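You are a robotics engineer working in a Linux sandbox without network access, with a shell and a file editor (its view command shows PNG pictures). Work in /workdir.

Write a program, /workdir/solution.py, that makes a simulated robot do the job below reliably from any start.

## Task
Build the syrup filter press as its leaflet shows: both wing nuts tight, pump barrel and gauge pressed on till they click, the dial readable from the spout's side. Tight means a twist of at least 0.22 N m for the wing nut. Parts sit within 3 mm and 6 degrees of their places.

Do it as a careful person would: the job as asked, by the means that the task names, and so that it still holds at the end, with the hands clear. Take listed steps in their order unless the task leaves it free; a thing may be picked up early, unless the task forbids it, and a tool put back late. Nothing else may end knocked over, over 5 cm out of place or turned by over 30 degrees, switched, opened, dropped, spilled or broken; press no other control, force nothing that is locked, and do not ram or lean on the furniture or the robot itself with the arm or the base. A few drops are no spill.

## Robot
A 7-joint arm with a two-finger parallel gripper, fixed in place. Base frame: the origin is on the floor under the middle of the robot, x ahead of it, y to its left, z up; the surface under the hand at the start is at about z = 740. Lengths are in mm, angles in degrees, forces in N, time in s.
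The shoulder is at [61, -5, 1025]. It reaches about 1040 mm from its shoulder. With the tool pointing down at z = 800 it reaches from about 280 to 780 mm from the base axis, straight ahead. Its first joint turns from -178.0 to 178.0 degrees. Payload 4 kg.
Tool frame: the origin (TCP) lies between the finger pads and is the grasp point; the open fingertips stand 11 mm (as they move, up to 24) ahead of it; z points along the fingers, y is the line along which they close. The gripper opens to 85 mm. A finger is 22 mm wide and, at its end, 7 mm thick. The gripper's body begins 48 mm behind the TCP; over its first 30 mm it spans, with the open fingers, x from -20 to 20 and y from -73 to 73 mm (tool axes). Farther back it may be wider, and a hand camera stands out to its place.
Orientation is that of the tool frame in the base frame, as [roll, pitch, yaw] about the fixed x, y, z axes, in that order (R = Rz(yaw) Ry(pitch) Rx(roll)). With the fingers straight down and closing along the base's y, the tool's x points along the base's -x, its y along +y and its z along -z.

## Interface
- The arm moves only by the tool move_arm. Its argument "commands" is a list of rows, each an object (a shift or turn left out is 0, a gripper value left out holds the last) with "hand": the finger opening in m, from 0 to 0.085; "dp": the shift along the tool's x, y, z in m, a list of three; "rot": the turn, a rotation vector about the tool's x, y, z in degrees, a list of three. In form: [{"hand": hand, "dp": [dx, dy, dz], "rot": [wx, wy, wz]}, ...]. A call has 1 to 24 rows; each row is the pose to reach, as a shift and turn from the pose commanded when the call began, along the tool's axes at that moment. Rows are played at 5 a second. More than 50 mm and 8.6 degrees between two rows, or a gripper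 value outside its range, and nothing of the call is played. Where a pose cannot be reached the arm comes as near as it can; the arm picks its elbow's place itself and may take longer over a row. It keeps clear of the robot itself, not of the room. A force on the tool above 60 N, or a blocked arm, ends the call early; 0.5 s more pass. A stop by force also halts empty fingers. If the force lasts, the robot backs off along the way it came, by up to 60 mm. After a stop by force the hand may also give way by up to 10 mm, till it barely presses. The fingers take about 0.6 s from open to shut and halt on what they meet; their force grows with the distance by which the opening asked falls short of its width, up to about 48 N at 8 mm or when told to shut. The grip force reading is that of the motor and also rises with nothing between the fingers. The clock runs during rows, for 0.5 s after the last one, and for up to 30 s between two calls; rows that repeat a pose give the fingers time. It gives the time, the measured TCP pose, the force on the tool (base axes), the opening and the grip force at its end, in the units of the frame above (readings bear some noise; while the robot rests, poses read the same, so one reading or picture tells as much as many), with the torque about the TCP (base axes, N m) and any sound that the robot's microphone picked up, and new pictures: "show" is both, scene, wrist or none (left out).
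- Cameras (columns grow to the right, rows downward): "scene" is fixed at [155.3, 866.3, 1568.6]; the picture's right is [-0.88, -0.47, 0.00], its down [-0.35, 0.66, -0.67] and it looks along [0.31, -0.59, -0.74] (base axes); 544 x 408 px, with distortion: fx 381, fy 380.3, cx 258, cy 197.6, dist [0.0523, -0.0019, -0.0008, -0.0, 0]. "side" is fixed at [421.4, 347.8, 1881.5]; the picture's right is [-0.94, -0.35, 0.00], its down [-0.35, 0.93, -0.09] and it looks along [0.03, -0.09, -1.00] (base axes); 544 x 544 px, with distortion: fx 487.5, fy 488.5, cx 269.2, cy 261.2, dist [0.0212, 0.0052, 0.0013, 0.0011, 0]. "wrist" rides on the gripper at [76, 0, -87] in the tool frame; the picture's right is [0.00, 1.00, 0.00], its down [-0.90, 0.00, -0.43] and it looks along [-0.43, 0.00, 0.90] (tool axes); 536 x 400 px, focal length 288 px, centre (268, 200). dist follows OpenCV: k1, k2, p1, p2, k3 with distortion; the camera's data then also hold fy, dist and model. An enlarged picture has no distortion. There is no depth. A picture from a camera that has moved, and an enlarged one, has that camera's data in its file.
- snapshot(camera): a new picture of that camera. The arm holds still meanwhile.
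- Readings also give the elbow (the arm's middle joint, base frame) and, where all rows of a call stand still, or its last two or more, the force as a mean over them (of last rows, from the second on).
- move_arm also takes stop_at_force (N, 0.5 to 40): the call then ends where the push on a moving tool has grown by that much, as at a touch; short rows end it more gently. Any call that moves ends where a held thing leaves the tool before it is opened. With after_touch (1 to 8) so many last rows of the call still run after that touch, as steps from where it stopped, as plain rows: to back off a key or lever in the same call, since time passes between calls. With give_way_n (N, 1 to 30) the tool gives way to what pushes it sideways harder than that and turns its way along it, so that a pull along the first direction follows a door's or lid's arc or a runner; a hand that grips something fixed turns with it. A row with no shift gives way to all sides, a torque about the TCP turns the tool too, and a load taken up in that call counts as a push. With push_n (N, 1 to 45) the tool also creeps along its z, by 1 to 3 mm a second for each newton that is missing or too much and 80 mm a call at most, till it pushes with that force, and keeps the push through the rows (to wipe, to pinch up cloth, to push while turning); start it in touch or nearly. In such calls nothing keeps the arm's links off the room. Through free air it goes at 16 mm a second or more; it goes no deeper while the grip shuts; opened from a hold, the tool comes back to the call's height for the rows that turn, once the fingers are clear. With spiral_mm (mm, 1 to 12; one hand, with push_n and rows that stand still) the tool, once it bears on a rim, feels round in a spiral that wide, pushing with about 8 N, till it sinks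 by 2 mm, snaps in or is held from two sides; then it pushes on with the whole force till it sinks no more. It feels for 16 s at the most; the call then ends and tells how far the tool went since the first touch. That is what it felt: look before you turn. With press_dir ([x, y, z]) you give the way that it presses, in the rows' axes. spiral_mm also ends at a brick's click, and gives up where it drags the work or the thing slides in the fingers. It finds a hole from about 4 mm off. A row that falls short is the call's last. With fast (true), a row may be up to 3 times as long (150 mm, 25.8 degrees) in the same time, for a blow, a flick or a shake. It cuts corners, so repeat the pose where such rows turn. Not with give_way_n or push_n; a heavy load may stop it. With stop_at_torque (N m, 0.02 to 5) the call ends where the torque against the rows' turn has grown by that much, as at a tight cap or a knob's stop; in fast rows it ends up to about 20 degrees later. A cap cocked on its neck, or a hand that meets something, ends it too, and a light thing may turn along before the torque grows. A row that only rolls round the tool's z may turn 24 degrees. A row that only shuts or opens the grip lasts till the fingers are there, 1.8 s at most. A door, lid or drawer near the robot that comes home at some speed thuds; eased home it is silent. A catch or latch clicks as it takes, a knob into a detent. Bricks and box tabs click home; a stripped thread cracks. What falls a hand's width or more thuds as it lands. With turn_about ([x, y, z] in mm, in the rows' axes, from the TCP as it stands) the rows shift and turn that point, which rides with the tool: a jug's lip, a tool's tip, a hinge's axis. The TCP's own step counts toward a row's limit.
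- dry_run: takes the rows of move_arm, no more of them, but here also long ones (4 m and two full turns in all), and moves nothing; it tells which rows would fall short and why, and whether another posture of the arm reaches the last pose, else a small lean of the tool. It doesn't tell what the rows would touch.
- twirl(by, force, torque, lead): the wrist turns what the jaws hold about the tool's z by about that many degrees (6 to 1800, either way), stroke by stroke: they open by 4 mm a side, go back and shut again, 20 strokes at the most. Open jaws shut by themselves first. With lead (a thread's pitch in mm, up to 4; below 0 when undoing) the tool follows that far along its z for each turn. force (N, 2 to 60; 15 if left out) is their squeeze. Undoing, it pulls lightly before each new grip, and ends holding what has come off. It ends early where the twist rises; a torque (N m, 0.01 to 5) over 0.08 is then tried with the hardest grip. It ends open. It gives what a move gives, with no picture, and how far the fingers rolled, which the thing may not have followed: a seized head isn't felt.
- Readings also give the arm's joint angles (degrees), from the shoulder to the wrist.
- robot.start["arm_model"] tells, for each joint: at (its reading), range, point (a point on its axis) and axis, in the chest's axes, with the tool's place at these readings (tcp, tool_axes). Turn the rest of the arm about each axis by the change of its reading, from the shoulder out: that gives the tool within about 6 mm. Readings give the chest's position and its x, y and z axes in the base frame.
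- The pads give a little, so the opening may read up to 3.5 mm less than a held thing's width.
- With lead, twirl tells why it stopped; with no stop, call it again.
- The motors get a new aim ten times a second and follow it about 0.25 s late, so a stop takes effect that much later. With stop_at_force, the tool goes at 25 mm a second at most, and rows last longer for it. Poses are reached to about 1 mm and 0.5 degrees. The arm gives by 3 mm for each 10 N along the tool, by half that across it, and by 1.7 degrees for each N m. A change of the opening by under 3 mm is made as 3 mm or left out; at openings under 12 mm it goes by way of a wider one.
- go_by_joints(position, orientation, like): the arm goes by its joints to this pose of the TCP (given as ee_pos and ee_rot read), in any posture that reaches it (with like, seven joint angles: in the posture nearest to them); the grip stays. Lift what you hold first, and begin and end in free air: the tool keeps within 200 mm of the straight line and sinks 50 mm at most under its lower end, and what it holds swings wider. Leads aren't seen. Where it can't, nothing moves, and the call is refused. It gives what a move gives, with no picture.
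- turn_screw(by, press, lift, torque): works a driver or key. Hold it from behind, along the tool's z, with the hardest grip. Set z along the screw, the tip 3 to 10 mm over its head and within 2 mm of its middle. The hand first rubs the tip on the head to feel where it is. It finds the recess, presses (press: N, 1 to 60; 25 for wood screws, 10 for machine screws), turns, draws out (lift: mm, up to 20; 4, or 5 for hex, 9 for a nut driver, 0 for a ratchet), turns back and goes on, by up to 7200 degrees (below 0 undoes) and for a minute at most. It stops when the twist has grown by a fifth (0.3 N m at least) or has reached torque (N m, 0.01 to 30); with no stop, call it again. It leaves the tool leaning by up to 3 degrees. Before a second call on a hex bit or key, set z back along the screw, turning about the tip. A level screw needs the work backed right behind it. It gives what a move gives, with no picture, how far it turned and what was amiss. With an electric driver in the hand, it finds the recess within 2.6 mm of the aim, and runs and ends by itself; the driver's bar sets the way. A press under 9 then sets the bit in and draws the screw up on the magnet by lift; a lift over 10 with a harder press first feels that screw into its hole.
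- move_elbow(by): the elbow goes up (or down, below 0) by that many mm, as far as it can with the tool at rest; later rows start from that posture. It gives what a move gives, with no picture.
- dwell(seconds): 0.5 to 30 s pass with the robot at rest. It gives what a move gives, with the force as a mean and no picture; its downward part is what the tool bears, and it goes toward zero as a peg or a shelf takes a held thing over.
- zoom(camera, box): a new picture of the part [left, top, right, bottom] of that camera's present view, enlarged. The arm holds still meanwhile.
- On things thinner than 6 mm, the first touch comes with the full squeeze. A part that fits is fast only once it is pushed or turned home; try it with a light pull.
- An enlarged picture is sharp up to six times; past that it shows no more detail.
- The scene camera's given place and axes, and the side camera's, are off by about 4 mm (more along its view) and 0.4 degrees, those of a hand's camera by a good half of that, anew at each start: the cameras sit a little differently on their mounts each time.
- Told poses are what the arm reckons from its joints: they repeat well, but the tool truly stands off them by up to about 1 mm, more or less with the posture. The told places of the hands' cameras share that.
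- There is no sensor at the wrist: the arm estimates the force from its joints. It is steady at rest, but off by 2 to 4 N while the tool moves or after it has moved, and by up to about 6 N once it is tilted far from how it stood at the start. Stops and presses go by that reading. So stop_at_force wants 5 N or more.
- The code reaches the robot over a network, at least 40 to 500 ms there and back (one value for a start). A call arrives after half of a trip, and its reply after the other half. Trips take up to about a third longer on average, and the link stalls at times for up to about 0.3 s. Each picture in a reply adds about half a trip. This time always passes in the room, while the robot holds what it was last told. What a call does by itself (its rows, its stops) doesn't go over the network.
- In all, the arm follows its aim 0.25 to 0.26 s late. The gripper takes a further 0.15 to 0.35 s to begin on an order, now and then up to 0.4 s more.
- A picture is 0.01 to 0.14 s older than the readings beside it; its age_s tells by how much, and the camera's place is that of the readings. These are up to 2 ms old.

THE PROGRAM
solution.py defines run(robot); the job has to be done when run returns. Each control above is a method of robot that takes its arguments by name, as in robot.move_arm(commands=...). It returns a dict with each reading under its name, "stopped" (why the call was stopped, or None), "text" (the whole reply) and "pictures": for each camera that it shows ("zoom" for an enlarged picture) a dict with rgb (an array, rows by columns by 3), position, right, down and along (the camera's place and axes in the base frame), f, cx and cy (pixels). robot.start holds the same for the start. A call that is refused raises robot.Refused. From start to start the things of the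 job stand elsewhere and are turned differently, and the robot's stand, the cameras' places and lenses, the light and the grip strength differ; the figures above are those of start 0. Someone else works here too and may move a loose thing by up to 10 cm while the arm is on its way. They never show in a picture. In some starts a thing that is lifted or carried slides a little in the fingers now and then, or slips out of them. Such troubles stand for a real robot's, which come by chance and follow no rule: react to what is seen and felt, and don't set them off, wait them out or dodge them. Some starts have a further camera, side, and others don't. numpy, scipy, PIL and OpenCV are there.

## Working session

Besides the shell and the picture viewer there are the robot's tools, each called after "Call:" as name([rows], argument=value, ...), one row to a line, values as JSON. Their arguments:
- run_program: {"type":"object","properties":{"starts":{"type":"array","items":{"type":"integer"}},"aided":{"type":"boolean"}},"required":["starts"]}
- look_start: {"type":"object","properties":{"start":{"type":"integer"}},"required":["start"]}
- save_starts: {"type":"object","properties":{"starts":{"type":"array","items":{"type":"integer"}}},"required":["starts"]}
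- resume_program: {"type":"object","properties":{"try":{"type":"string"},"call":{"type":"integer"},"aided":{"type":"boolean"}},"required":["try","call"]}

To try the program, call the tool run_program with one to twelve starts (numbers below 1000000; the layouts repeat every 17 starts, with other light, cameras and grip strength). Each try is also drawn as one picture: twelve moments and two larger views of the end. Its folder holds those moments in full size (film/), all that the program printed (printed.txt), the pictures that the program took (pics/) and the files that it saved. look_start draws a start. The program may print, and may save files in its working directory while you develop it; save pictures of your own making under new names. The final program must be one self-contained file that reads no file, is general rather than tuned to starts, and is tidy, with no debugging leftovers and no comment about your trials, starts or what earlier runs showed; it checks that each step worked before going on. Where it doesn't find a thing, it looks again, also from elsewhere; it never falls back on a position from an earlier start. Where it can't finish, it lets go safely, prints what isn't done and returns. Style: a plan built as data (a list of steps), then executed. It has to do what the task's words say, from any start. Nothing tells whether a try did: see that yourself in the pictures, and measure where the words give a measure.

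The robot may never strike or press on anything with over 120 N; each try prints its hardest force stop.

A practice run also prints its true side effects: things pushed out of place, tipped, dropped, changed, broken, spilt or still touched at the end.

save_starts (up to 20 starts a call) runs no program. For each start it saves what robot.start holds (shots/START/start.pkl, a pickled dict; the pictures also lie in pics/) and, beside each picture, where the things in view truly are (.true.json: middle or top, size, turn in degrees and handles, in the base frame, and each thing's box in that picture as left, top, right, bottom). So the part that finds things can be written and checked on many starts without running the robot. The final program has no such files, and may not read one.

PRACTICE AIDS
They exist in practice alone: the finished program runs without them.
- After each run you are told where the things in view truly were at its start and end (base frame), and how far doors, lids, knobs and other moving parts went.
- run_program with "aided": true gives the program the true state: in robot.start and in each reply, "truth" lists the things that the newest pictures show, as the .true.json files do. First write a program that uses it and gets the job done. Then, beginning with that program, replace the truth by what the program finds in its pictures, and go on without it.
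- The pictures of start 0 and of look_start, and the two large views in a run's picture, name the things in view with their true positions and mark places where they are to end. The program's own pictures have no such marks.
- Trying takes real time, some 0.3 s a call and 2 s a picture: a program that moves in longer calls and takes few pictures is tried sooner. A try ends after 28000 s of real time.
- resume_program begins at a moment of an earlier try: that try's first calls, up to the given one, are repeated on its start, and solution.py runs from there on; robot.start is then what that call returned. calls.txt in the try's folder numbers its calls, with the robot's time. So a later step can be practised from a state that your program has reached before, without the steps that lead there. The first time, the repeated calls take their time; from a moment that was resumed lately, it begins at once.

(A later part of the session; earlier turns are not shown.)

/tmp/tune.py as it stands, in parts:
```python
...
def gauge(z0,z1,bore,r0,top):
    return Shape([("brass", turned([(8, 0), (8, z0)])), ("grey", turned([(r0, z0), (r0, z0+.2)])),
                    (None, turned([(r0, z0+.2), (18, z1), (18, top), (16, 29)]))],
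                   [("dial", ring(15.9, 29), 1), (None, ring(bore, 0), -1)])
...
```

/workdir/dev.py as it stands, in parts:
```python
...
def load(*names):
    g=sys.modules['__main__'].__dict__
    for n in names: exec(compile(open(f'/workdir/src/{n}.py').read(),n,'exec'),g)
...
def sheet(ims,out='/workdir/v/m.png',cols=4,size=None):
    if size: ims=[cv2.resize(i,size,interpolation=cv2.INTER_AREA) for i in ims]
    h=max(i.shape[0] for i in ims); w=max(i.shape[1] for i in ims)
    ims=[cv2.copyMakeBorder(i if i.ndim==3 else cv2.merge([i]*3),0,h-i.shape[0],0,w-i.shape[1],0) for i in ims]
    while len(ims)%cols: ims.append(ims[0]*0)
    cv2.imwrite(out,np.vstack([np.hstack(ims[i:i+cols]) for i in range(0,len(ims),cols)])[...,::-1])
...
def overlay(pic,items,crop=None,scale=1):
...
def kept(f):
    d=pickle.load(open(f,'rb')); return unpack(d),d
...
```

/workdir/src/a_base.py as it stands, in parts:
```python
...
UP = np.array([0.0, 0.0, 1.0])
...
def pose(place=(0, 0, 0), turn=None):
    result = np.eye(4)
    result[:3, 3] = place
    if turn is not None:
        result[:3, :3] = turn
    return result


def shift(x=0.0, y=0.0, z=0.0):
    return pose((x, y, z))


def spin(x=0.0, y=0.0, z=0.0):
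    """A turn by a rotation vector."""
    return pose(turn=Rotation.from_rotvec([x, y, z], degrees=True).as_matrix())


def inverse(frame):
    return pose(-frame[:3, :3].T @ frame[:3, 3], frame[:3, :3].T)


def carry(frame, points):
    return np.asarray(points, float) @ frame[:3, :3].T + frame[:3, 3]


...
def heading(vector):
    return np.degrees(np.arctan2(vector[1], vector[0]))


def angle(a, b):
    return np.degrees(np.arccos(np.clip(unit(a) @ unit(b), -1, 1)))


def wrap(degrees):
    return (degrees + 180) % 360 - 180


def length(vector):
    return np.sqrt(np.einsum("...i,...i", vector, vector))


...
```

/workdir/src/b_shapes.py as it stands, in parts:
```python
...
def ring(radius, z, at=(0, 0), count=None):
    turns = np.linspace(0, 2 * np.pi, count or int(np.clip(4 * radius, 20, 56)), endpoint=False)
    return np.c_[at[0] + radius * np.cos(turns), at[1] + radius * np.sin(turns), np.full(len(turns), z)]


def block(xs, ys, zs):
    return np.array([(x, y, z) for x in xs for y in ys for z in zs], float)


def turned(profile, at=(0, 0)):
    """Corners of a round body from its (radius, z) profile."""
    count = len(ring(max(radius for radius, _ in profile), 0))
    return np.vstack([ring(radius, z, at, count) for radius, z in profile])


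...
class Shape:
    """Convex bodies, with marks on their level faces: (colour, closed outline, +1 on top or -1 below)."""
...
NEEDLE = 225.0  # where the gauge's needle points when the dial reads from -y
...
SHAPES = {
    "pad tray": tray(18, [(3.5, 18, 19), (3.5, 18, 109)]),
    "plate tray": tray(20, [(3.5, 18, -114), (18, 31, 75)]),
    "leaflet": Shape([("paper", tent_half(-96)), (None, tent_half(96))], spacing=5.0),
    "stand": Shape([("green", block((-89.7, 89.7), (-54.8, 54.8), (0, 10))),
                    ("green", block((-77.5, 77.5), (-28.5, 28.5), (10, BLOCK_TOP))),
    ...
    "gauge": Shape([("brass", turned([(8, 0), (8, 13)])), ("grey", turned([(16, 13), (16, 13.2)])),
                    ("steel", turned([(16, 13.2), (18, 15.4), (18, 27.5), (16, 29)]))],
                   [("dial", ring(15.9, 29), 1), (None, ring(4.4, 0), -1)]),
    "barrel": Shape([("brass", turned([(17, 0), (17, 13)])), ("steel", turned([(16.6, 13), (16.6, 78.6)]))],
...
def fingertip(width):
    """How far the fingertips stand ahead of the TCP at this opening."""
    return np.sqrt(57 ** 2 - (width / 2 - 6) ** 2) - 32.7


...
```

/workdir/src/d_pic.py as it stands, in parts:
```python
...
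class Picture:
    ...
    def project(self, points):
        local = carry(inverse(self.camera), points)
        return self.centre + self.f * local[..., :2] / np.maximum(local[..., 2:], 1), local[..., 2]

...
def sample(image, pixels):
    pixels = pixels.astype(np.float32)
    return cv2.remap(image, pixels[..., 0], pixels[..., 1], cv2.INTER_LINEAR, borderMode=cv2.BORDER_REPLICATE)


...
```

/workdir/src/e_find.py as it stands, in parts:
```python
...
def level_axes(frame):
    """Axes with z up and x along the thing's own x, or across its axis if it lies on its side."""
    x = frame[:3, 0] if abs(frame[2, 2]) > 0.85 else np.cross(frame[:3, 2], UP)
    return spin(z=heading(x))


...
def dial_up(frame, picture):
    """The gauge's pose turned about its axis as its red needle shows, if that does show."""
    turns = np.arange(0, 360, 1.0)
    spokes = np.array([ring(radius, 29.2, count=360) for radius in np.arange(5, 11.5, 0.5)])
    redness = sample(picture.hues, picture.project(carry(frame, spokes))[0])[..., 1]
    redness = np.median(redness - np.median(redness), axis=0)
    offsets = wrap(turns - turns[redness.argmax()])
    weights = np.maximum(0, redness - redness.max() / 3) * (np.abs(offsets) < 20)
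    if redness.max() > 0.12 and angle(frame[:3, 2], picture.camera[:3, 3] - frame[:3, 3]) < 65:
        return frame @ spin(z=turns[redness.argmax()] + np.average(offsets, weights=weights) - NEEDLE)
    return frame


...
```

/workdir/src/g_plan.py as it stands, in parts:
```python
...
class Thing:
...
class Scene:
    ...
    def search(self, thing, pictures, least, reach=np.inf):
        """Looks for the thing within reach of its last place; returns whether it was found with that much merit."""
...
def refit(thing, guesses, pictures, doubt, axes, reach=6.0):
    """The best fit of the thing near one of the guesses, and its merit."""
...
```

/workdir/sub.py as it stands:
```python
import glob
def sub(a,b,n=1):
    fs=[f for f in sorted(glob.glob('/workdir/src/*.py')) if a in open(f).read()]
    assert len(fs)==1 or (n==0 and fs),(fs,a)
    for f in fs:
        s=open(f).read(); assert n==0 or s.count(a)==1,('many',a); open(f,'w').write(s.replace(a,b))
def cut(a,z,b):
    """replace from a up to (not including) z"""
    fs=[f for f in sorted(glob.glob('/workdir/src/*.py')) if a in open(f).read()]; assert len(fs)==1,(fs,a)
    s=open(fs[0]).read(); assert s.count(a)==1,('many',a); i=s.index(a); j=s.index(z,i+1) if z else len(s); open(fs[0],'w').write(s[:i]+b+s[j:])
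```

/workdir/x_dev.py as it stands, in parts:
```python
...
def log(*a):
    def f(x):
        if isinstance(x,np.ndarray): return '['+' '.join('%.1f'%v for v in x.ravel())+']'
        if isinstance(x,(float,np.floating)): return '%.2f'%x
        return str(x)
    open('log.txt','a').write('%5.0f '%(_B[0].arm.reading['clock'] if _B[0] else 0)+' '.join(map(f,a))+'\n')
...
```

View /workdir/v/m.png

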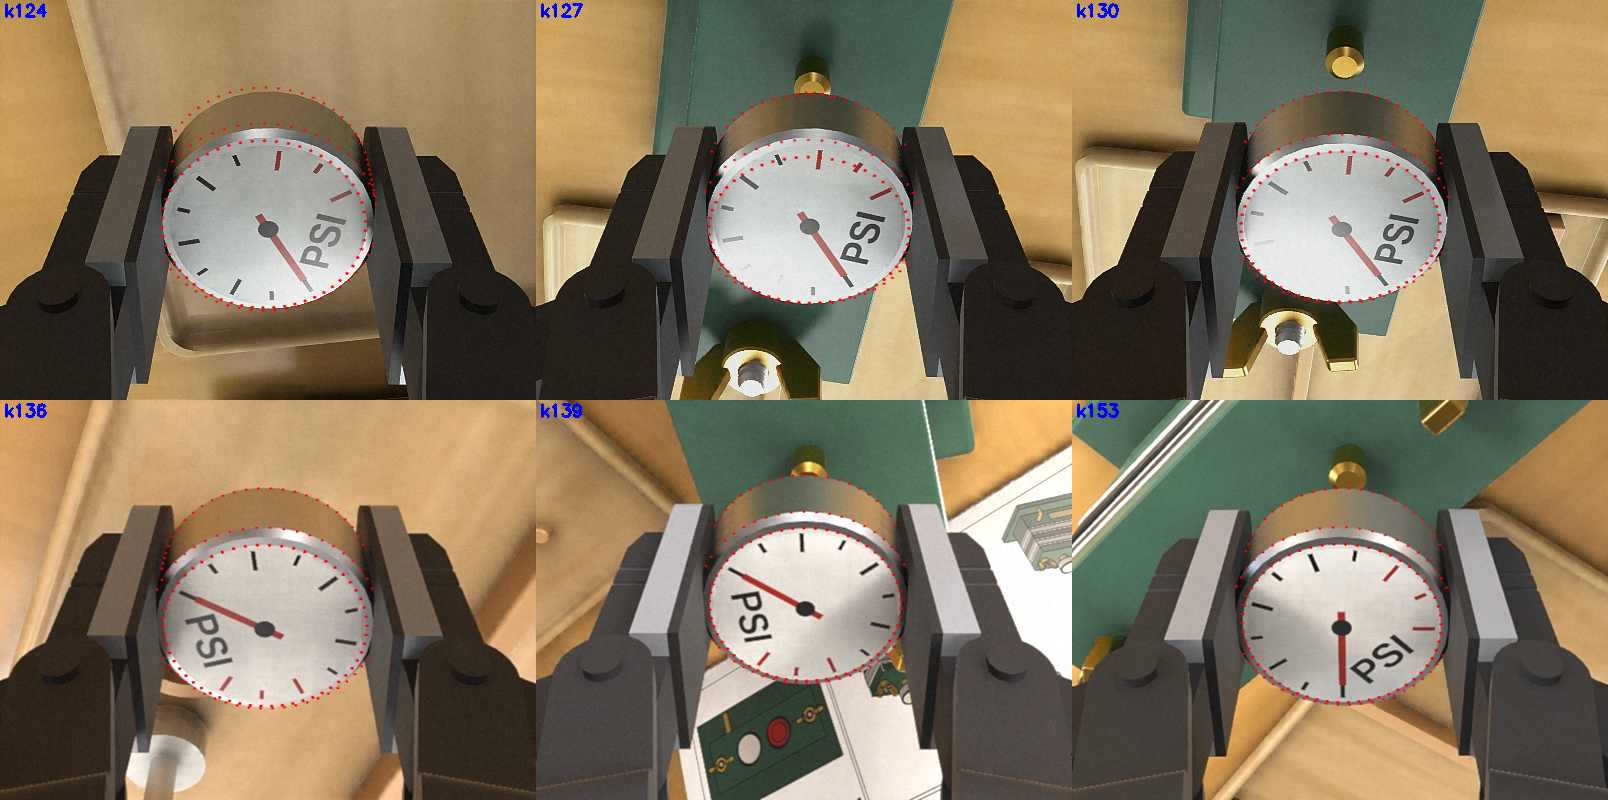

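```bash
cd /workdir; export OMP_NUM_THREADS=1; cat > /tmp/t3.py <<'EOF'
import sys; sys.path.insert(0,'/workdir')
from dev import *
load('a_base','b_shapes','c_kin','d_pic','e_find','g_plan')
import re
ims=[]
for run in sorted(glob.glob('runs/022_*')):
    L=[l for l in open(run+'/log.txt') if re.search(r'(held|measure) gauge 0\.[89]',l)]
    for l in L[:2]:
        n=int(l.split()[-1][1:]); p,d=kept('%s/k%03d.pkl'%(run,n)); F=d['frame']
        if angle(F[:3,2],UP)>20: continue
        u,v=np.meshgrid(np.arange(-6,6,.05),np.arange(-6,6,.05))
        # axes: x toward the camera
        e=carry(inverse(F),p.camera[:3,3]); R=spin(z=heading(e))
        px=p.project(carry(F@R,np.dstack([u,v,u*0+29])))[0]
        im=sample(p.rgb,px); dark=(im[...,0]<im[...,0].min()+ .35*(np.median(im[...,0])-im[...,0].min()))&(im[...,0]-im[...,1].astype(int)<25)
        dark=cv2.morphologyEx(np.uint8(dark),cv2.MORPH_OPEN,cv2.getStructuringElement(2,(31,31)))>0
        el=np.hypot(*e[:2])/(e[2]-29)
        if dark.any(): print(run[-2:],n,'r %.2f'%(np.sqrt(dark.sum()/np.pi)*.05),'c %.2f %.2f'%(u[dark].mean(),v[dark].mean()),'-> h %.2f'%(-u[dark].mean()/el),'slope %.2f'%el)
        ims.append(im)
sheet(ims,cols=6)
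EOF
python3 /tmp/t3.py
```

```text
51 153 r 1.48 c -0.00 -0.01 -> h 0.00 slope 0.84
51 157 r 1.46 c 0.02 -0.00 -> h -0.04 slope 0.46
52 139 r 1.56 c 0.01 -0.00 -> h -0.01 slope 0.86
52 143 r 1.52 c 0.03 -0.00 -> h -0.06 slope 0.47
54 127 r 1.54 c 0.04 0.01 -> h -0.05 slope 0.84
54 131 r 1.50 c 0.03 -0.01 -> h -0.06 slope 0.49
55 138 r 1.44 c 0.03 -0.01 -> h -0.08 slope 0.45
57 219 r 1.53 c 0.00 -0.00 -> h -0.00 slope 0.79
57 223 r 1.48 c 0.03 0.01 -> h -0.08 slope 0.46
58 141 r 1.51 c 0.02 -0.01 -> h -0.02 slope 0.88
58 145 r 1.47 c 0.04 0.00 -> h -0.08 slope 0.47
59 130 r 1.55 c 0.01 -0.02 -> h -0.02 slope 0.81
59 134 r 1.52 c 0.05 -0.00 -> h -0.10 slope 0.46
60 139 r 1.46 c 0.03 0.01 -> h -0.04 slope 0.82
60 143 r 1.44 c 0.04 -0.00 -> h -0.09 slope 0.44
61 137 r 1.49 c 0.03 -0.01 -> h -0.03 slope 0.85
61 141 r 1.44 c 0.01 0.01 -> h -0.03 slope 0.47
```

```bash
cd /workdir; export OMP_NUM_THREADS=1; cat > /tmp/t4.py <<'EOF'
import sys; sys.path.insert(0,'/workdir')
from dev import *
load('a_base','b_shapes','c_kin','d_pic','e_find','g_plan')
import re
old=SHAPES['gauge']
def mk(n): return Shape([(s.colour,s.corners) for s in old.solids],list(old.marks)+[(None,ring(1.5,29,count=n),1)])
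cases=[]
for run in sorted(glob.glob('runs/022_*')+glob.glob('runs/021_*')):
    for l in open(run+'/log.txt'):
        if 'held gauge' in l:
            n=int(l.split()[-1][1:]); p,d=kept('%s/k%03d.pkl'%(run,n))
            if angle(d['frame'][:3,2],UP)<20: cases.append((run[-2:],n,p,d))
def mh(p,tool,F):
    t=Thing('gauge'); ih=inverse(tool)@F; pivot=shift(z=fingertip(36)-6)
    slid=[tool@pivot@spin(y=turn)@inverse(pivot)@ih for turn in (0,-12,12,-25,25)]
    f,_=refit(t,slid,[p],[4,2,4,2,6,2],tool,reach=10)
    return refit(t,[f],[p],[2,1,2,1,3,1],tool)
rng=np.random.default_rng(0); ims=[]
for r,n,p,d in cases:
    tool=d['tool']; out='%s %d'%(r,n); G_=[pose(rng.normal(size=3)*[1,1,1.5])@d['frame'] for _ in range(3)]
    for sh in (old,mk(48)):
        SHAPES['gauge']=sh; R=[mh(p,tool,g) for g in G_]
        P=np.array([(inverse(tool)@f)[:3,3] for f,m in R]); Y=np.array([wrap(heading(f[:3,0])-heading(d['frame'][:3,0])) for f,m in R])
        out+=' | m%.2f %s +-%.1f t%.1f yaw%.1f+-%.1f'%(np.mean([m for f,m in R]),P.mean(0).round(1),length(P.std(0)),np.mean([angle(f[:3,2],UP) for f,m in R]),Y.mean(),Y.std())
    print(out,flush=True)
    if r=='53': ims.append(overlay(p,[(sh,R[0][0],(255,0,0))]))
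sheet(ims,cols=3)
EOF
python3 /tmp/t4.py
```

```text
47 17 | m0.74 [-0.5 -0.1 30.6] +-0.0 t0.3 yaw0.1+-0.0 | m0.79 [-0.5 -0.1 30.6] +-0.0 t0.2 yaw0.1+-0.0
47 242 | m0.73 [ 0.2  0.1 30. ] +-0.0 t0.1 yaw0.1+-0.0 | m0.78 [ 0.2  0.1 30.1] +-0.0 t0.1 yaw0.1+-0.0
47 251 | m0.84 [-0.3  0.4 30.1] +-0.0 t0.3 yaw-0.1+-0.0 | m0.87 [-0.3  0.4 30.2] +-0.0 t0.3 yaw-0.1+-0.0
47 254 | m0.84 [-0.3  0.3 30.1] +-0.0 t0.3 yaw-0.1+-0.0 | m0.87 [-0.4  0.3 30.1] +-0.0 t0.3 yaw-0.2+-0.0
48 256 | m0.55 [ 4.5  0.1 25.1] +-2.6 t1.1 yaw-1.6+-2.5 | m0.64 [ 6.1  0.2 23.8] +-0.0 t0.9 yaw0.1+-0.0
49 189 | m0.69 [-0.7  0.1 36.5] +-0.0 t0.4 yaw0.0+-0.0 | m0.76 [-0.7  0.1 36.5] +-0.0 t0.4 yaw-0.0+-0.0
50 319 | m0.71 [-0.6 -0.1 37. ] +-0.1 t0.5 yaw-0.2+-0.0 | m0.76 [-0.5 -0.1 37. ] +-0.0 t0.5 yaw-0.3+-0.0
50 322 | m0.78 [-0.5 -0.2 36.8] +-0.0 t0.5 yaw-0.2+-0.0 | m0.82 [-0.5 -0.2 36.8] +-0.0 t0.5 yaw-0.2+-0.0
51 150 | m0.69 [-0.2  0.5 30.4] +-0.0 t0.7 yaw0.0+-0.0 | m0.76 [-0.2  0.4 30.4] +-0.0 t0.7 yaw-0.0+-0.0
51 153 | m0.86 [ 0.2  0.5 30.1] +-0.0 t0.2 yaw-0.0+-0.0 | m0.89 [ 0.2  0.5 30.1] +-0.0 t0.2 yaw-0.1+-0.0
52 136 | m0.69 [-0.7 -0.2 30. ] +-0.0 t0.3 yaw-0.0+-0.0 | m0.76 [-0.7 -0.2 30. ] +-0.0 t0.3 yaw-0.0+-0.0
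52 139 | m0.86 [-0.6 -0.2 30. ] +-0.0 t0.4 yaw-0.0+-0.0 | m0.88 [-0.6 -0.2 30. ] +-0.0 t0.4 yaw-0.0+-0.0
53 124 | m0.51 [ 2.4  0.3 31.5] +-2.4 t1.4 yaw-4.8+-3.7 | m0.62 [ 5.4  0.  28.8] +-0.0 t1.0 yaw-5.7+-0.0
53 127 | m0.56 [ 4.2  0.4 31.1] +-0.1 t7.2 yaw0.1+-0.1 | m0.64 [ 5.2  0.  28.9] +-0.0 t2.1 yaw-5.9+-0.0
53 130 | m0.65 [ 1.5 -0.7 33.7] +-0.0 t3.1 yaw-0.2+-0.0 | m0.65 [ 0.7 -0.4 34.8] +-0.0 t3.2 yaw-1.7+-0.0
54 124 | m0.70 [-0.2 -0.1 39.6] +-0.0 t0.3 yaw-0.0+-0.0 | m0.76 [-0.3 -0.1 39.6] +-0.0 t0.3 yaw0.1+-0.0
54 127 | m0.80 [-0.1 -0.  39.5] +-0.0 t0.6 yaw0.1+-0.0 | m0.84 [-0.1  0.  39.5] +-0.0 t0.5 yaw0.1+-0.0
55 131 | m0.69 [-1.1 -0.1 29.9] +-0.0 t0.4 yaw-0.0+-0.0 | m0.76 [-1.1 -0.1 29.9] +-0.0 t0.4 yaw-0.0+-0.0
55 134 | m0.61 [-0.8  0.  29.4] +-0.1 t0.5 yaw-0.4+-0.1 | m0.70 [-0.9  0.  29.7] +-0.0 t0.5 yaw0.5+-0.0
57 216 | m0.70 [-1.4  0.  37.3] +-0.0 t0.7 yaw0.1+-0.0 | m0.75 [-1.4  0.  37.4] +-0.0 t0.7 yaw0.2+-0.0
57 219 | m0.85 [-1.  -0.  37.1] +-0.0 t0.7 yaw0.0+-0.0 | m0.87 [-1.  -0.  37.1] +-0.0 t0.7 yaw0.0+-0.0
58 138 | m0.71 [-0.9  0.  30.8] +-0.0 t0.3 yaw0.0+-0.0 | m0.77 [-0.9  0.  30.8] +-0.0 t0.4 yaw0.1+-0.0
58 141 | m0.83 [-0.7  0.1 30.7] +-0.0 t0.3 yaw0.0+-0.0 | m0.86 [-0.7  0.1 30.7] +-0.0 t0.3 yaw0.1+-0.0
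59 127 | m0.70 [-0.4 -0.2 31.1] +-0.0 t0.2 yaw-0.0+-0.0 | m0.76 [-0.4 -0.2 31.1] +-0.0 t0.2 yaw0.0+-0.0
59 130 | m0.83 [-0.3 -0.1 31.1] +-0.0 t0.3 yaw0.0+-0.0 | m0.86 [-0.3 -0.1 31.1] +-0.0 t0.3 yaw0.0+-0.0
60 136 | m0.54 [ 0.7  0.5 27.6] +-1.0 t1.0 yaw-0.1+-0.0 | m0.61 [-0.2  0.1 28.7] +-0.0 t0.7 yaw1.1+-0.0
60 139 | m0.85 [-0.2  0.  33.6] +-0.0 t0.9 yaw-0.1+-0.0 | m0.88 [-0.2 -0.  33.7] +-0.0 t0.9 yaw0.0+-0.0
61 134 | m0.68 [-0.7  0.1 29.9] +-0.0 t0.6 yaw0.0+-0.0 | m0.75 [-0.8  0.1 30. ] +-0.0 t0.7 yaw0.1+-0.0
61 137 | m0.81 [-0.4  0.1 29.8] +-0.0 t0.8 yaw0.0+-0.0 | m0.85 [-0.4  0.1 29.8] +-0.0 t0.7 yaw0.0+-0.0
```

View /workdir/v/m.png

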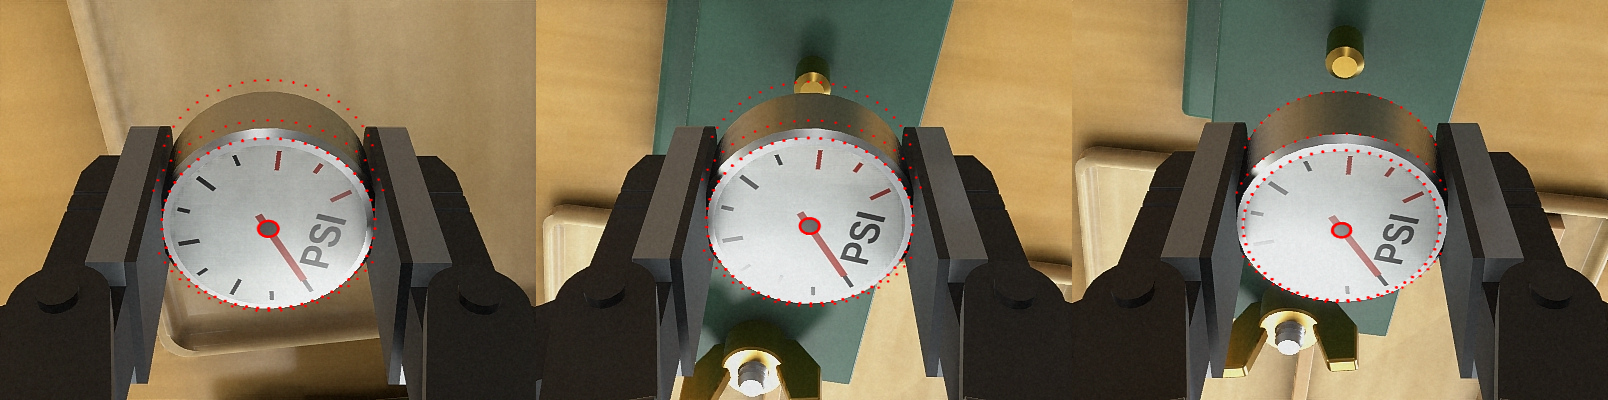

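```bash
cd /workdir; export OMP_NUM_THREADS=1; cat > /tmp/t5.py <<'EOF'
import sys; sys.path.insert(0,'/workdir')
from dev import *
load('a_base','b_shapes','c_kin','d_pic','e_find','g_plan')
ims=[]
for r,n in ((51,153),(52,139),(57,219),(59,130),(61,137),(54,127),(51,157),(52,143),(57,223),(59,134)):
    p,d=kept('runs/022_start%d/k%03d.pkl'%(r,n)); F=d['frame']; e=carry(inverse(F),p.camera[:3,3]); R=spin(z=heading(e))
    a,rad=np.meshgrid(np.radians(np.arange(0,360,.5)),np.arange(13,21,.05))
    im=sample(p.rgb,p.project(carry(F@R,np.dstack([rad*np.cos(a),rad*np.sin(a),a*0+29])))[0]).copy()
    for q in (16,17,18): im[int((q-13)/.05),::12]=(255,0,0)
    ims.append(im)
sheet(ims,cols=2)
EOF
python3 /tmp/t5.py
```

```text
(no output)
```

View /workdir/v/m.png

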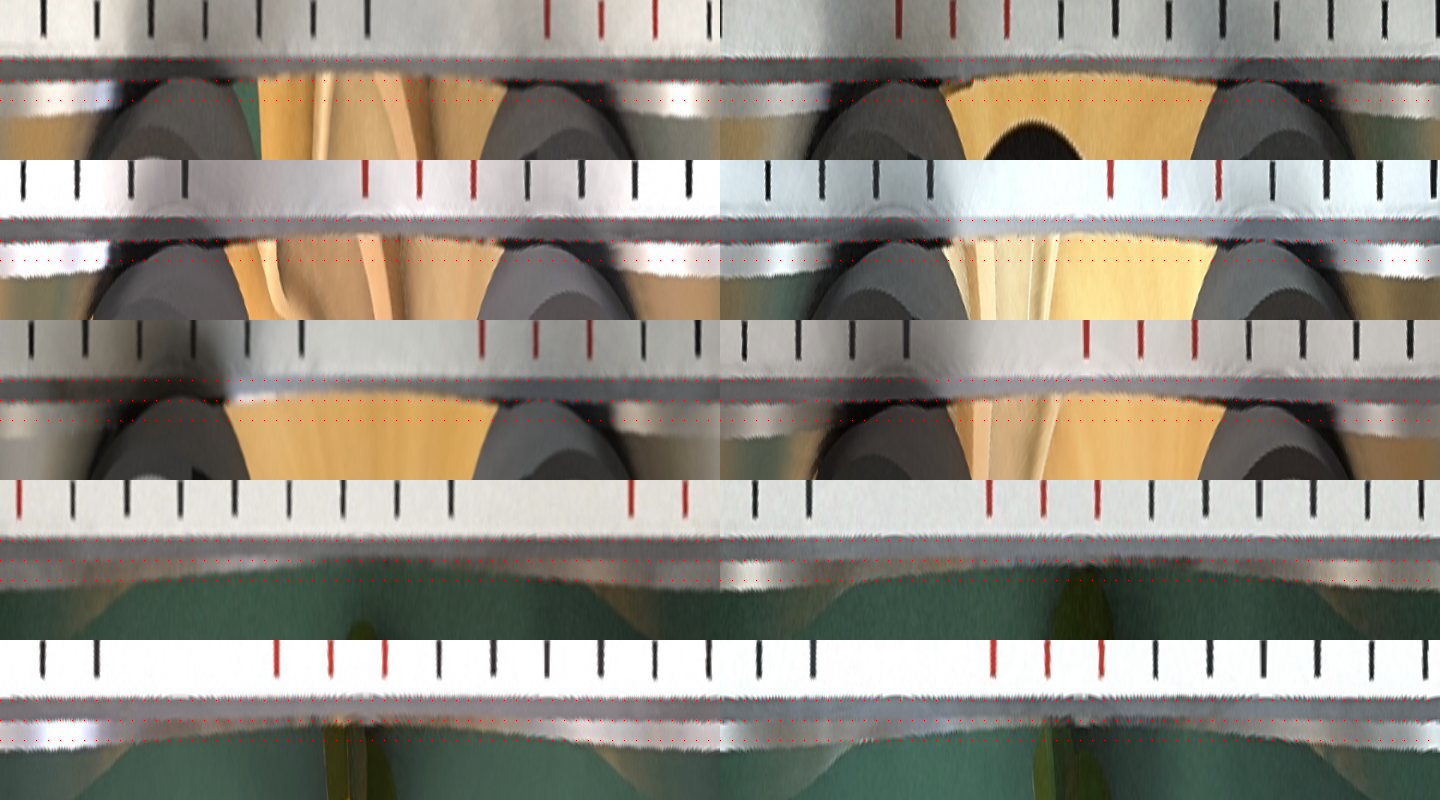

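```bash
cd /workdir; export OMP_NUM_THREADS=1; cat > /tmp/e2.py <<'EOF'
import sys; sys.path.insert(0,'/workdir')
from sub import *
sub('''("steel", turned([(16, 13.2), (18, 15.4), (18, 27.5), (16, 29)]))],
                   [("dial", ring(15.9, 29), 1), (None, ring(4.4, 0), -1)]),''','''("steel", turned([(16, 13.2), (18, 15.4), (18, 27.6), (17, 28.7)]))],
                   [("dial", ring(15.9, 28.7), 1), (None, ring(1.5, 28.7, count=48), 1), (None, ring(4.4, 0), -1)]),''')
sub("ring(radius, 29.2, count=360)","ring(radius, 28.7, count=360)")
EOF
python3 /tmp/e2.py; sed -i 's/^def mk.*/def mk(n): return Shape([(s.colour,s.corners) for s in old.solids]+[("dial",turned([(15.9,28.7),(15.9,29.05)]))],[(None,ring(1.5,29.05,count=n),1)])/' /tmp/t4.py; python3 /tmp/t4.py | cut -c1-130
```

```text
47 17 | m0.77 [-0.1 -0.1 30.1] +-0.0 t0.3 yaw1.1+-0.0 | m0.78 [-0.3 -0.1 30.5] +-0.0 t0.2 yaw1.6+-0.0
47 242 | m0.75 [ 0.7  0.1 29.6] +-0.0 t0.5 yaw-1.8+-0.0 | m0.78 [ 0.4  0.1 30. ] +-0.0 t0.3 yaw-3.0+-0.0
47 251 | m0.85 [ 0.1  0.5 29.7] +-0.0 t0.6 yaw-1.5+-0.0 | m0.86 [-0.2  0.4 30.1] +-0.0 t0.4 yaw-2.4+-0.0
47 254 | m0.87 [ 0.1  0.3 29.7] +-0.0 t0.7 yaw-1.6+-0.0 | m0.86 [-0.2  0.4 30.1] +-0.0 t0.5 yaw-2.4+-0.0
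48 256 | m0.58 [ 0.5  0.1 29.2] +-0.0 t0.4 yaw0.1+-0.0 | m0.58 [ 2.   0.2 27.7] +-3.8 t0.6 yaw0.1+-0.1
49 189 | m0.77 [-0.2  0.1 36. ] +-0.0 t0.1 yaw-0.3+-0.0 | m0.76 [-0.5  0.1 36.4] +-0.0 t0.2 yaw-0.7+-0.0
50 319 | m0.74 [-0.1 -0.1 36.5] +-0.0 t0.4 yaw0.8+-0.0 | m0.76 [-0.4 -0.1 36.9] +-0.0 t0.4 yaw1.6+-0.0
50 322 | m0.83 [-0.  -0.2 36.3] +-0.0 t0.9 yaw0.8+-0.0 | m0.82 [-0.4 -0.1 36.8] +-0.0 t0.7 yaw1.7+-0.0
51 150 | m0.76 [ 0.4  0.5 29.9] +-0.0 t0.9 yaw-0.2+-0.0 | m0.76 [ 0.1  0.5 30.3] +-0.0 t0.8 yaw-0.3+-0.0
51 153 | m0.86 [ 0.6  0.5 29.7] +-0.0 t0.6 yaw-0.2+-0.0 | m0.88 [ 0.3  0.5 30.1] +-0.0 t0.5 yaw-0.3+-0.0
52 136 | m0.76 [-0.2 -0.2 29.6] +-0.0 t0.3 yaw-0.0+-0.0 | m0.77 [-0.5 -0.2 30. ] +-0.0 t0.2 yaw-0.0+-0.0
52 139 | m0.85 [-0.1 -0.2 29.5] +-0.0 t0.7 yaw-0.0+-0.0 | m0.87 [-0.4 -0.2 30. ] +-0.0 t0.5 yaw-0.0+-0.0
53 124 | m0.61 [-0.3  0.  35.1] +-0.0 t0.3 yaw-5.6+-0.0 | m0.61 [-0.7  0.1 35.4] +-0.0 t0.4 yaw-5.9+-0.0
53 127 | m0.66 [-0.3 -0.  35. ] +-0.0 t1.8 yaw-6.0+-0.0 | m0.65 [-0.7 -0.1 35.3] +-0.0 t1.5 yaw-6.3+-0.0
53 130 | m0.68 [ 1.3 -0.1 34.6] +-0.0 t2.0 yaw-3.8+-0.0 | m0.67 [ 0.8 -0.2 35.1] +-0.0 t2.6 yaw-4.2+-0.0
54 124 | m0.75 [ 0.3 -0.1 39.1] +-0.0 t0.3 yaw1.9+-0.0 | m0.76 [-0.  -0.1 39.5] +-0.0 t0.1 yaw3.1+-0.0
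54 127 | m0.83 [ 0.4 -0.  39.1] +-0.0 t1.0 yaw2.0+-0.0 | m0.83 [ 0.1  0.  39.5] +-0.0 t0.8 yaw3.2+-0.0
55 131 | m0.76 [-0.6 -0.1 29.4] +-0.0 t0.4 yaw1.7+-0.0 | m0.76 [-0.9 -0.1 29.8] +-0.0 t0.4 yaw2.9+-0.0
55 134 | m0.75 [-0.5 -0.  29.4] +-0.0 t0.6 yaw2.4+-0.0 | m0.73 [-0.8 -0.  29.7] +-0.0 t0.4 yaw3.4+-0.0
57 216 | m0.76 [-0.9  0.  36.8] +-0.0 t0.3 yaw1.7+-0.0 | m0.76 [-1.1  0.  37.2] +-0.0 t0.4 yaw2.8+-0.0
57 219 | m0.86 [-0.6 -0.  36.7] +-0.0 t1.1 yaw1.8+-0.0 | m0.88 [-0.9 -0.  37.1] +-0.0 t0.9 yaw2.9+-0.0
58 138 | m0.76 [-0.4  0.  30.3] +-0.0 t0.2 yaw2.0+-0.0 | m0.78 [-0.6  0.  30.7] +-0.0 t0.1 yaw3.2+-0.0
58 141 | m0.85 [-0.3  0.1 30.3] +-0.0 t0.5 yaw2.1+-0.0 | m0.86 [-0.5  0.1 30.7] +-0.0 t0.4 yaw3.2+-0.0
59 127 | m0.76 [ 0.  -0.2 30.6] +-0.0 t0.2 yaw1.8+-0.0 | m0.77 [-0.3 -0.2 31. ] +-0.0 t0.1 yaw2.9+-0.0
59 130 | m0.84 [ 0.1 -0.1 30.7] +-0.0 t0.7 yaw1.8+-0.0 | m0.86 [-0.2 -0.1 31.1] +-0.0 t0.5 yaw2.9+-0.0
60 136 | m0.65 [ 0.6  0.  28.2] +-0.0 t0.3 yaw2.5+-0.0 | m0.63 [ 0.2  0.1 28.6] +-0.0 t0.3 yaw3.8+-0.0
60 139 | m0.87 [ 0.2  0.1 33.2] +-0.0 t1.1 yaw1.3+-0.0 | m0.87 [-0.1 -0.  33.7] +-0.0 t1.1 yaw2.3+-0.0
61 134 | m0.77 [-0.2  0.2 29.4] +-0.0 t0.2 yaw1.1+-0.0 | m0.75 [-0.6  0.1 29.9] +-0.0 t0.4 yaw1.6+-0.0
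61 137 | m0.83 [ 0.   0.1 29.4] +-0.0 t1.2 yaw1.1+-0.0 | m0.85 [-0.3  0.1 29.8] +-0.0 t1.0 yaw1.6+-0.0
```

View /workdir/v/m.png

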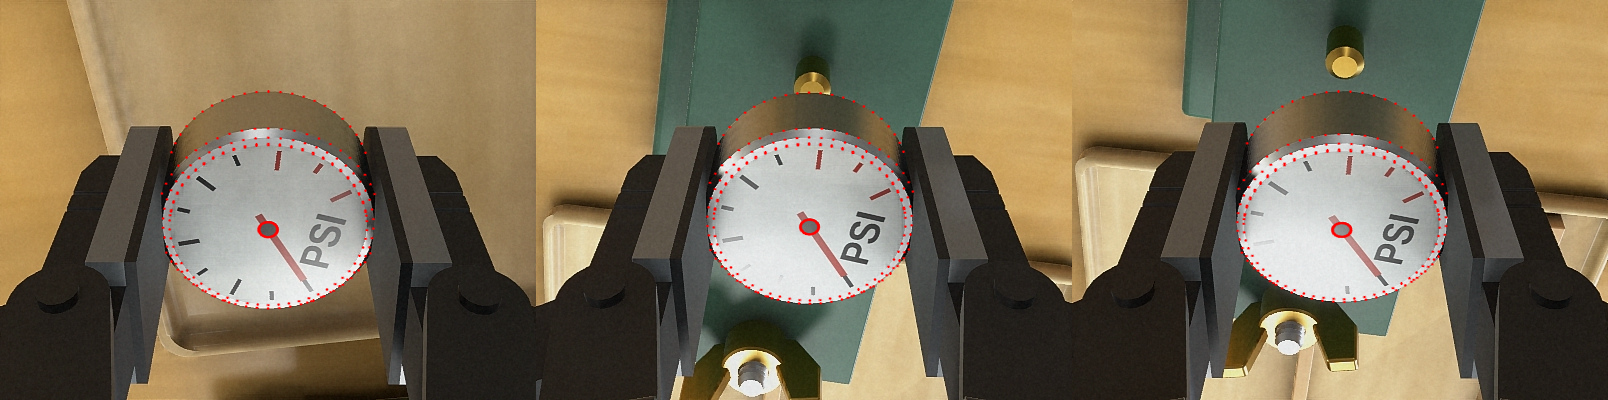

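```bash
cd /workdir; export OMP_NUM_THREADS=1; cat > /tmp/t6.py <<'EOF'
import sys; sys.path.insert(0,'/workdir')
from dev import *
load('a_base','b_shapes','c_kin','d_pic','e_find','g_plan')
import re
def line(F,p):
    al=np.r_[np.arange(-3,-2.1,.25),np.arange(2.5,11.6,.25)]; ac=np.arange(-3,3.01,.1)
    strip=block(al,ac,[28.7]).reshape(len(al),len(ac),3)
    red=sample(p.hues,p.project(carry(F@spin(z=NEEDLE),strip))[0])[...,1]
    red=red-np.median(red); w=np.maximum(1e-6,red-red.max(1,keepdims=True)/3)
    m=(w*ac).sum(1)/w.sum(1); s,o=np.polyfit(al,m,1); return np.degrees(s),o
for run in sorted(glob.glob('runs/022_*')):
    L=open(run+'/log.txt').read().split('===== gauge'); 
    if len(L)<2: continue
    L=L[1].split('=====')[0].split('\n'); out=run[-2:]; seen=False; st=None
    for l in L:
        if 'measure stand' in l: st=kept('%s/k%03d.pkl'%(run,int(l.split()[-1][1:])))[1]['frame']; seen=True
        if seen and re.search('(held|measure|search) gauge.* k',l):
            for tok in re.findall(r' k(\d+)',l):
                p,d=kept('%s/k%03d.pkl'%(run,int(tok))); t=Thing('gauge')
                F,m=refit(t,[d['frame']],[p],[2,2,2,2,2,1],np.eye(4)); s,o=line(F,p)
                y=wrap(heading(F[:3,0])-heading(st[:3,0]))
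                out+=' | %s %.1f %.1f o%.2f'%(l.split()[1][0],y,y+s,o)
    print(out)
EOF
python3 /tmp/t6.py
```

```text
51 | h -0.4 -0.4 o-0.00 | s -0.5 -0.3 o-0.02 | s -0.4 -0.3 o0.00 | m -0.4 -0.3 o-0.01
52 | h -0.0 0.0 o-0.01 | s -0.1 0.0 o-0.01 | s -0.0 -0.1 o0.01 | m 0.1 -0.1 o0.02
53 | h -6.9 -7.2 o0.04 | h -5.1 -4.9 o-0.02 | s -3.3 -3.2 o-0.01 | s -3.3 -3.2 o-0.03 | m -3.4 -3.3 o-0.01
54 | h 1.9 1.3 o0.09 | s 1.3 1.2 o0.02 | s 1.5 1.2 o0.03 | m 1.2 1.1 o0.01
55 | h 2.2 1.5 o0.08 | s 2.0 1.8 o0.03 | s 2.1 1.8 o0.04 | m 1.6 1.6 o0.01
57 | h 2.0 1.5 o0.06 | s 1.5 1.5 o0.02 | s 2.0 1.7 o0.03 | m 1.5 1.5 o0.01
58 | h 2.2 1.6 o0.08 | s 1.6 1.4 o0.03 | s 1.5 1.4 o0.03 | m 1.7 1.5 o0.02
59 | h 2.0 1.5 o0.07 | s 1.4 1.3 o0.02 | s 1.4 1.2 o0.02 | m 1.3 1.2 o0.02
60 | h -2.2 -2.5 o0.05 | s 1.1 1.0 o0.01 | s 1.2 1.1 o0.02 | m 1.1 1.0 o0.01
61 | h 1.3 1.0 o0.04 | s 0.4 0.4 o0.00 | s 0.7 0.4 o0.03 | m 0.1 0.2 o-0.02
```

```bash
cd /workdir; export OMP_NUM_THREADS=1; cat > /tmp/t7.py <<'EOF'
import sys; sys.path.insert(0,'/workdir')
from dev import *
load('a_base','b_shapes','c_kin','d_pic','e_find','g_plan')
import re
for run in sys.argv[1:]:
    run='runs/022_start'+run; st=None; ref=None; A=[];B=[];C=[]
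    for l in open(run+'/log.txt'):
        if '===== first wing' in l: break
        if 'measure stand' in l:
            st=kept('%s/k%03d.pkl'%(run,int(l.split()[-1][1:])))[1]['frame']; last=st
        m=re.search(r'search (pad|frame|waffle|head).* k(\d+) k(\d+)',l)
        if m and st is not None:
            K=[kept('%s/k%03d.pkl'%(run,int(m.group(i)))) for i in (2,3)]; d=K[1][1]; P=[k[0] for k in K]
            if length((d['frame']-st)[:2,3])>8: continue
            for p in P: p.screens=p.hand+[(SHAPES[k],F,m_) for k,F,m_ in d['screens'] if k!='stand']+[(SHAPES[d['kind']],d['frame'],.8)]
            F,me=refit(Thing('stand'),[st],P,[3,3,float(sys.argv[0] and 1),.2,.2,2],level_axes(st))
            if ref is None: ref=F
            A.append((inverse(ref)@st)[:2,3]); B.append(np.r_[(inverse(ref)@F)[:2,3],F[2,3]-740,me]); C.append((inverse(ref)@d['frame'])[:2,3]); st=None
    f=lambda X:' '.join('(%s)'%','.join('%.1f'%v for v in x) for x in X)
    print(run[-2:],'held ',f(A)); print('   empty',f(B)); print('   plate',f(C))
EOF
python3 /tmp/t7.py 51 52 54 55 57 60 61
```

```text
51 held  (-0.1,-1.7) (-0.3,-2.3) (-0.1,-1.8) (0.0,-2.0) (-0.1,-2.0) (-0.1,-1.7) (-0.1,-2.1) (-0.2,-2.2)
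   empty (0.0,0.0,0.6,0.7) (-0.1,-0.0,-0.1,0.7) (0.2,-0.1,0.7,0.7) (0.0,-0.2,0.3,0.7) (0.3,-0.2,0.5,0.6) (0.0,-0.3,-0.0,0.7) (0.3,-0.3,-0.1,0.7) (0.3,-0.2,-0.0,0.7)
   plate (0.4,-1.1) (-0.8,-1.3) (0.1,1.0) (0.8,-0.3) (0.9,-0.9) (-0.1,-1.1) (-0.4,-0.7) (-0.4,-1.2)
52 held  (-0.4,-0.3) (-0.4,-0.4) (-0.0,-1.2) (-0.1,-2.0) (-0.3,-1.2) (-0.2,-1.7) (-0.3,-1.2) (-0.1,-1.8)
   empty (0.0,0.0,0.2,0.7) (-0.3,0.2,0.2,0.7) (-0.1,-0.1,0.9,0.7) (-0.5,0.1,0.6,0.7) (-0.3,-0.3,0.2,0.7) (-0.2,0.0,0.7,0.7) (-0.3,-0.1,-0.1,0.7) (0.2,0.2,-0.1,0.7)
   plate (-0.6,-0.7) (-0.8,-0.9) (-1.4,-0.9) (0.6,-0.5) (-1.0,-1.4) (-1.2,-1.6) (-0.2,-1.7) (0.1,-1.2)
54 held  (-0.3,-0.3) (0.1,-1.8) (-0.1,-1.2) (-0.3,-1.4) (-0.0,1.3) (-0.1,-1.7) (0.4,-1.3) (0.1,1.1)
   empty (0.0,0.0,0.3,0.7) (0.2,-0.2,0.6,0.7) (0.0,-0.5,0.5,0.7) (-0.0,-0.1,0.5,0.7) (-0.0,-0.2,0.5,0.7) (0.1,-0.1,-0.0,0.7) (-0.1,-0.6,-0.2,0.7) (0.0,-0.5,0.1,0.7)
   plate (-1.2,-0.9) (-1.1,-0.4) (0.4,-1.8) (0.4,-0.8) (-0.2,0.6) (-0.4,-1.3) (-0.7,-0.4) (0.5,0.4)
55 held  (0.1,0.1) (0.3,-1.2) (0.3,-1.4) (0.1,-1.7) (0.1,1.6) (0.1,1.7) (0.2,-1.5) (0.4,-1.6)
   empty (0.0,0.0,0.7,0.7) (0.2,-0.1,1.0,0.7) (0.1,-0.2,0.9,0.7) (0.0,0.2,0.9,0.6) (0.1,0.3,0.9,0.7) (-0.0,0.2,0.2,0.7) (-0.2,0.1,0.4,0.6) (0.4,0.4,0.4,0.7)
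   plate (-0.2,-0.3) (-0.7,-1.3) (-0.9,-0.7) (-1.1,-1.1) (-1.0,-0.5) (-0.3,1.5) (0.1,-0.7) (-0.2,0.6)
57 held  (-0.2,0.5) (-0.1,-0.3) (0.1,1.5) (0.1,-0.8) (0.1,-0.9) (-0.6,-1.0) (-0.6,-1.3) (-0.0,-0.6)
   empty (0.0,0.0,0.1,0.6) (0.1,0.2,0.1,0.6) (-0.0,0.2,-0.1,0.6) (0.1,-0.0,-0.6,0.6) (0.4,0.8,0.3,0.6) (-0.8,-0.0,0.0,0.7) (-0.9,-0.1,0.2,0.6) (0.0,0.1,-0.2,0.6)
   plate (0.4,0.3) (0.6,0.5) (0.4,1.2) (-0.6,0.8) (1.3,1.8) (-1.4,-0.6) (-1.4,-0.8) (-0.8,-0.2)
60 held  (0.3,-0.2) (0.2,-0.2) (-0.2,-1.6) (0.1,1.3) (0.2,0.4) (0.2,-2.3) (-0.1,-1.5) (0.2,-1.5)
   empty (0.0,0.0,0.3,0.7) (-0.1,-0.4,-0.1,0.7) (-0.3,-0.2,-0.1,0.7) (0.1,0.1,0.0,0.7) (0.5,0.2,0.2,0.5) (-0.0,-0.1,-0.2,0.7) (0.4,0.0,-0.1,0.6) (0.2,-0.1,-0.1,0.7)
   plate (1.1,0.6) (0.6,0.1) (-0.2,-1.2) (-1.0,0.8) (1.6,0.7) (0.7,-1.0) (1.6,0.1) (1.2,-0.2)
61 held  (-0.1,0.2) (-0.3,1.2) (-0.7,-1.1) (-0.7,-0.9) (-0.9,-0.9) (-0.8,-1.2) (-0.8,1.7) (-0.1,0.3)
   empty (0.0,0.0,0.1,0.6) (-0.7,0.3,0.6,0.6) (-0.8,0.2,0.3,0.6) (-0.9,0.2,0.4,0.7) (-0.9,0.3,0.4,0.6) (-0.9,0.6,0.9,0.6) (-0.9,0.1,1.0,0.6) (0.2,0.1,0.0,0.7)
   plate (0.1,0.2) (-0.6,1.3) (-1.2,-0.7) (0.7,-0.3) (-1.1,-0.8) (-0.2,-0.2) (-1.6,-0.1) (0.3,0.8)
```

```bash
cd /workdir; export OMP_NUM_THREADS=1; cat > /tmp/t8.py <<'EOF'
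import sys; sys.path.insert(0,'/workdir')
from dev import *
load('a_base','b_shapes','c_kin','d_pic','e_find','g_plan')
import re
out=[]
for run in sys.argv[1:]:
    run='runs/022_start'+run; st=None
    for l in open(run+'/log.txt'):
        if '===== first wing' in l: break
        if 'measure stand' in l:
            f0='%s/k%03d.pkl'%(run,int(l.split()[-1][1:])); st=kept(f0)[1]['frame']
        m=re.search(r'search (pad|frame|waffle|head).* k(\d+) k(\d+)',l)
        if m and st is not None:
            fs=['%s/k%03d.pkl'%(run,int(m.group(i))) for i in (2,3)]
            K=[kept(f) for f in fs]; d=K[1][1]; P=[k[0] for k in K]
            if length((d['frame']-st)[:2,3])>8: continue
            for p in P: p.screens=p.hand+[(SHAPES[k],F,m_) for k,F,m_ in d['screens'] if k!='stand']+[(SHAPES[d['kind']],d['frame'],.8)]
            F,me=refit(Thing('stand'),[st],P,[3,3,.3,.2,.2,2],level_axes(st)); out.append((f0,fs,F)); st=None
pickle.dump(out,open('/tmp/stand.pkl','wb'))
ims=[overlay(kept(out[i][0])[0],[(SHAPES['stand'],out[i][2],(255,0,0))],scale=2)[:,:] for i in (1,12)]
sheet(ims,cols=2)
EOF
python3 /tmp/t8.py 51 52 54 55 57 60 61; ls runs/022_start51/pics | head -5;  ls runs/022_start51/pics | wc -l
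```

```text
000_scene.json
000_scene.png
000_side.json
000_side.png
000_wrist.json
578
```

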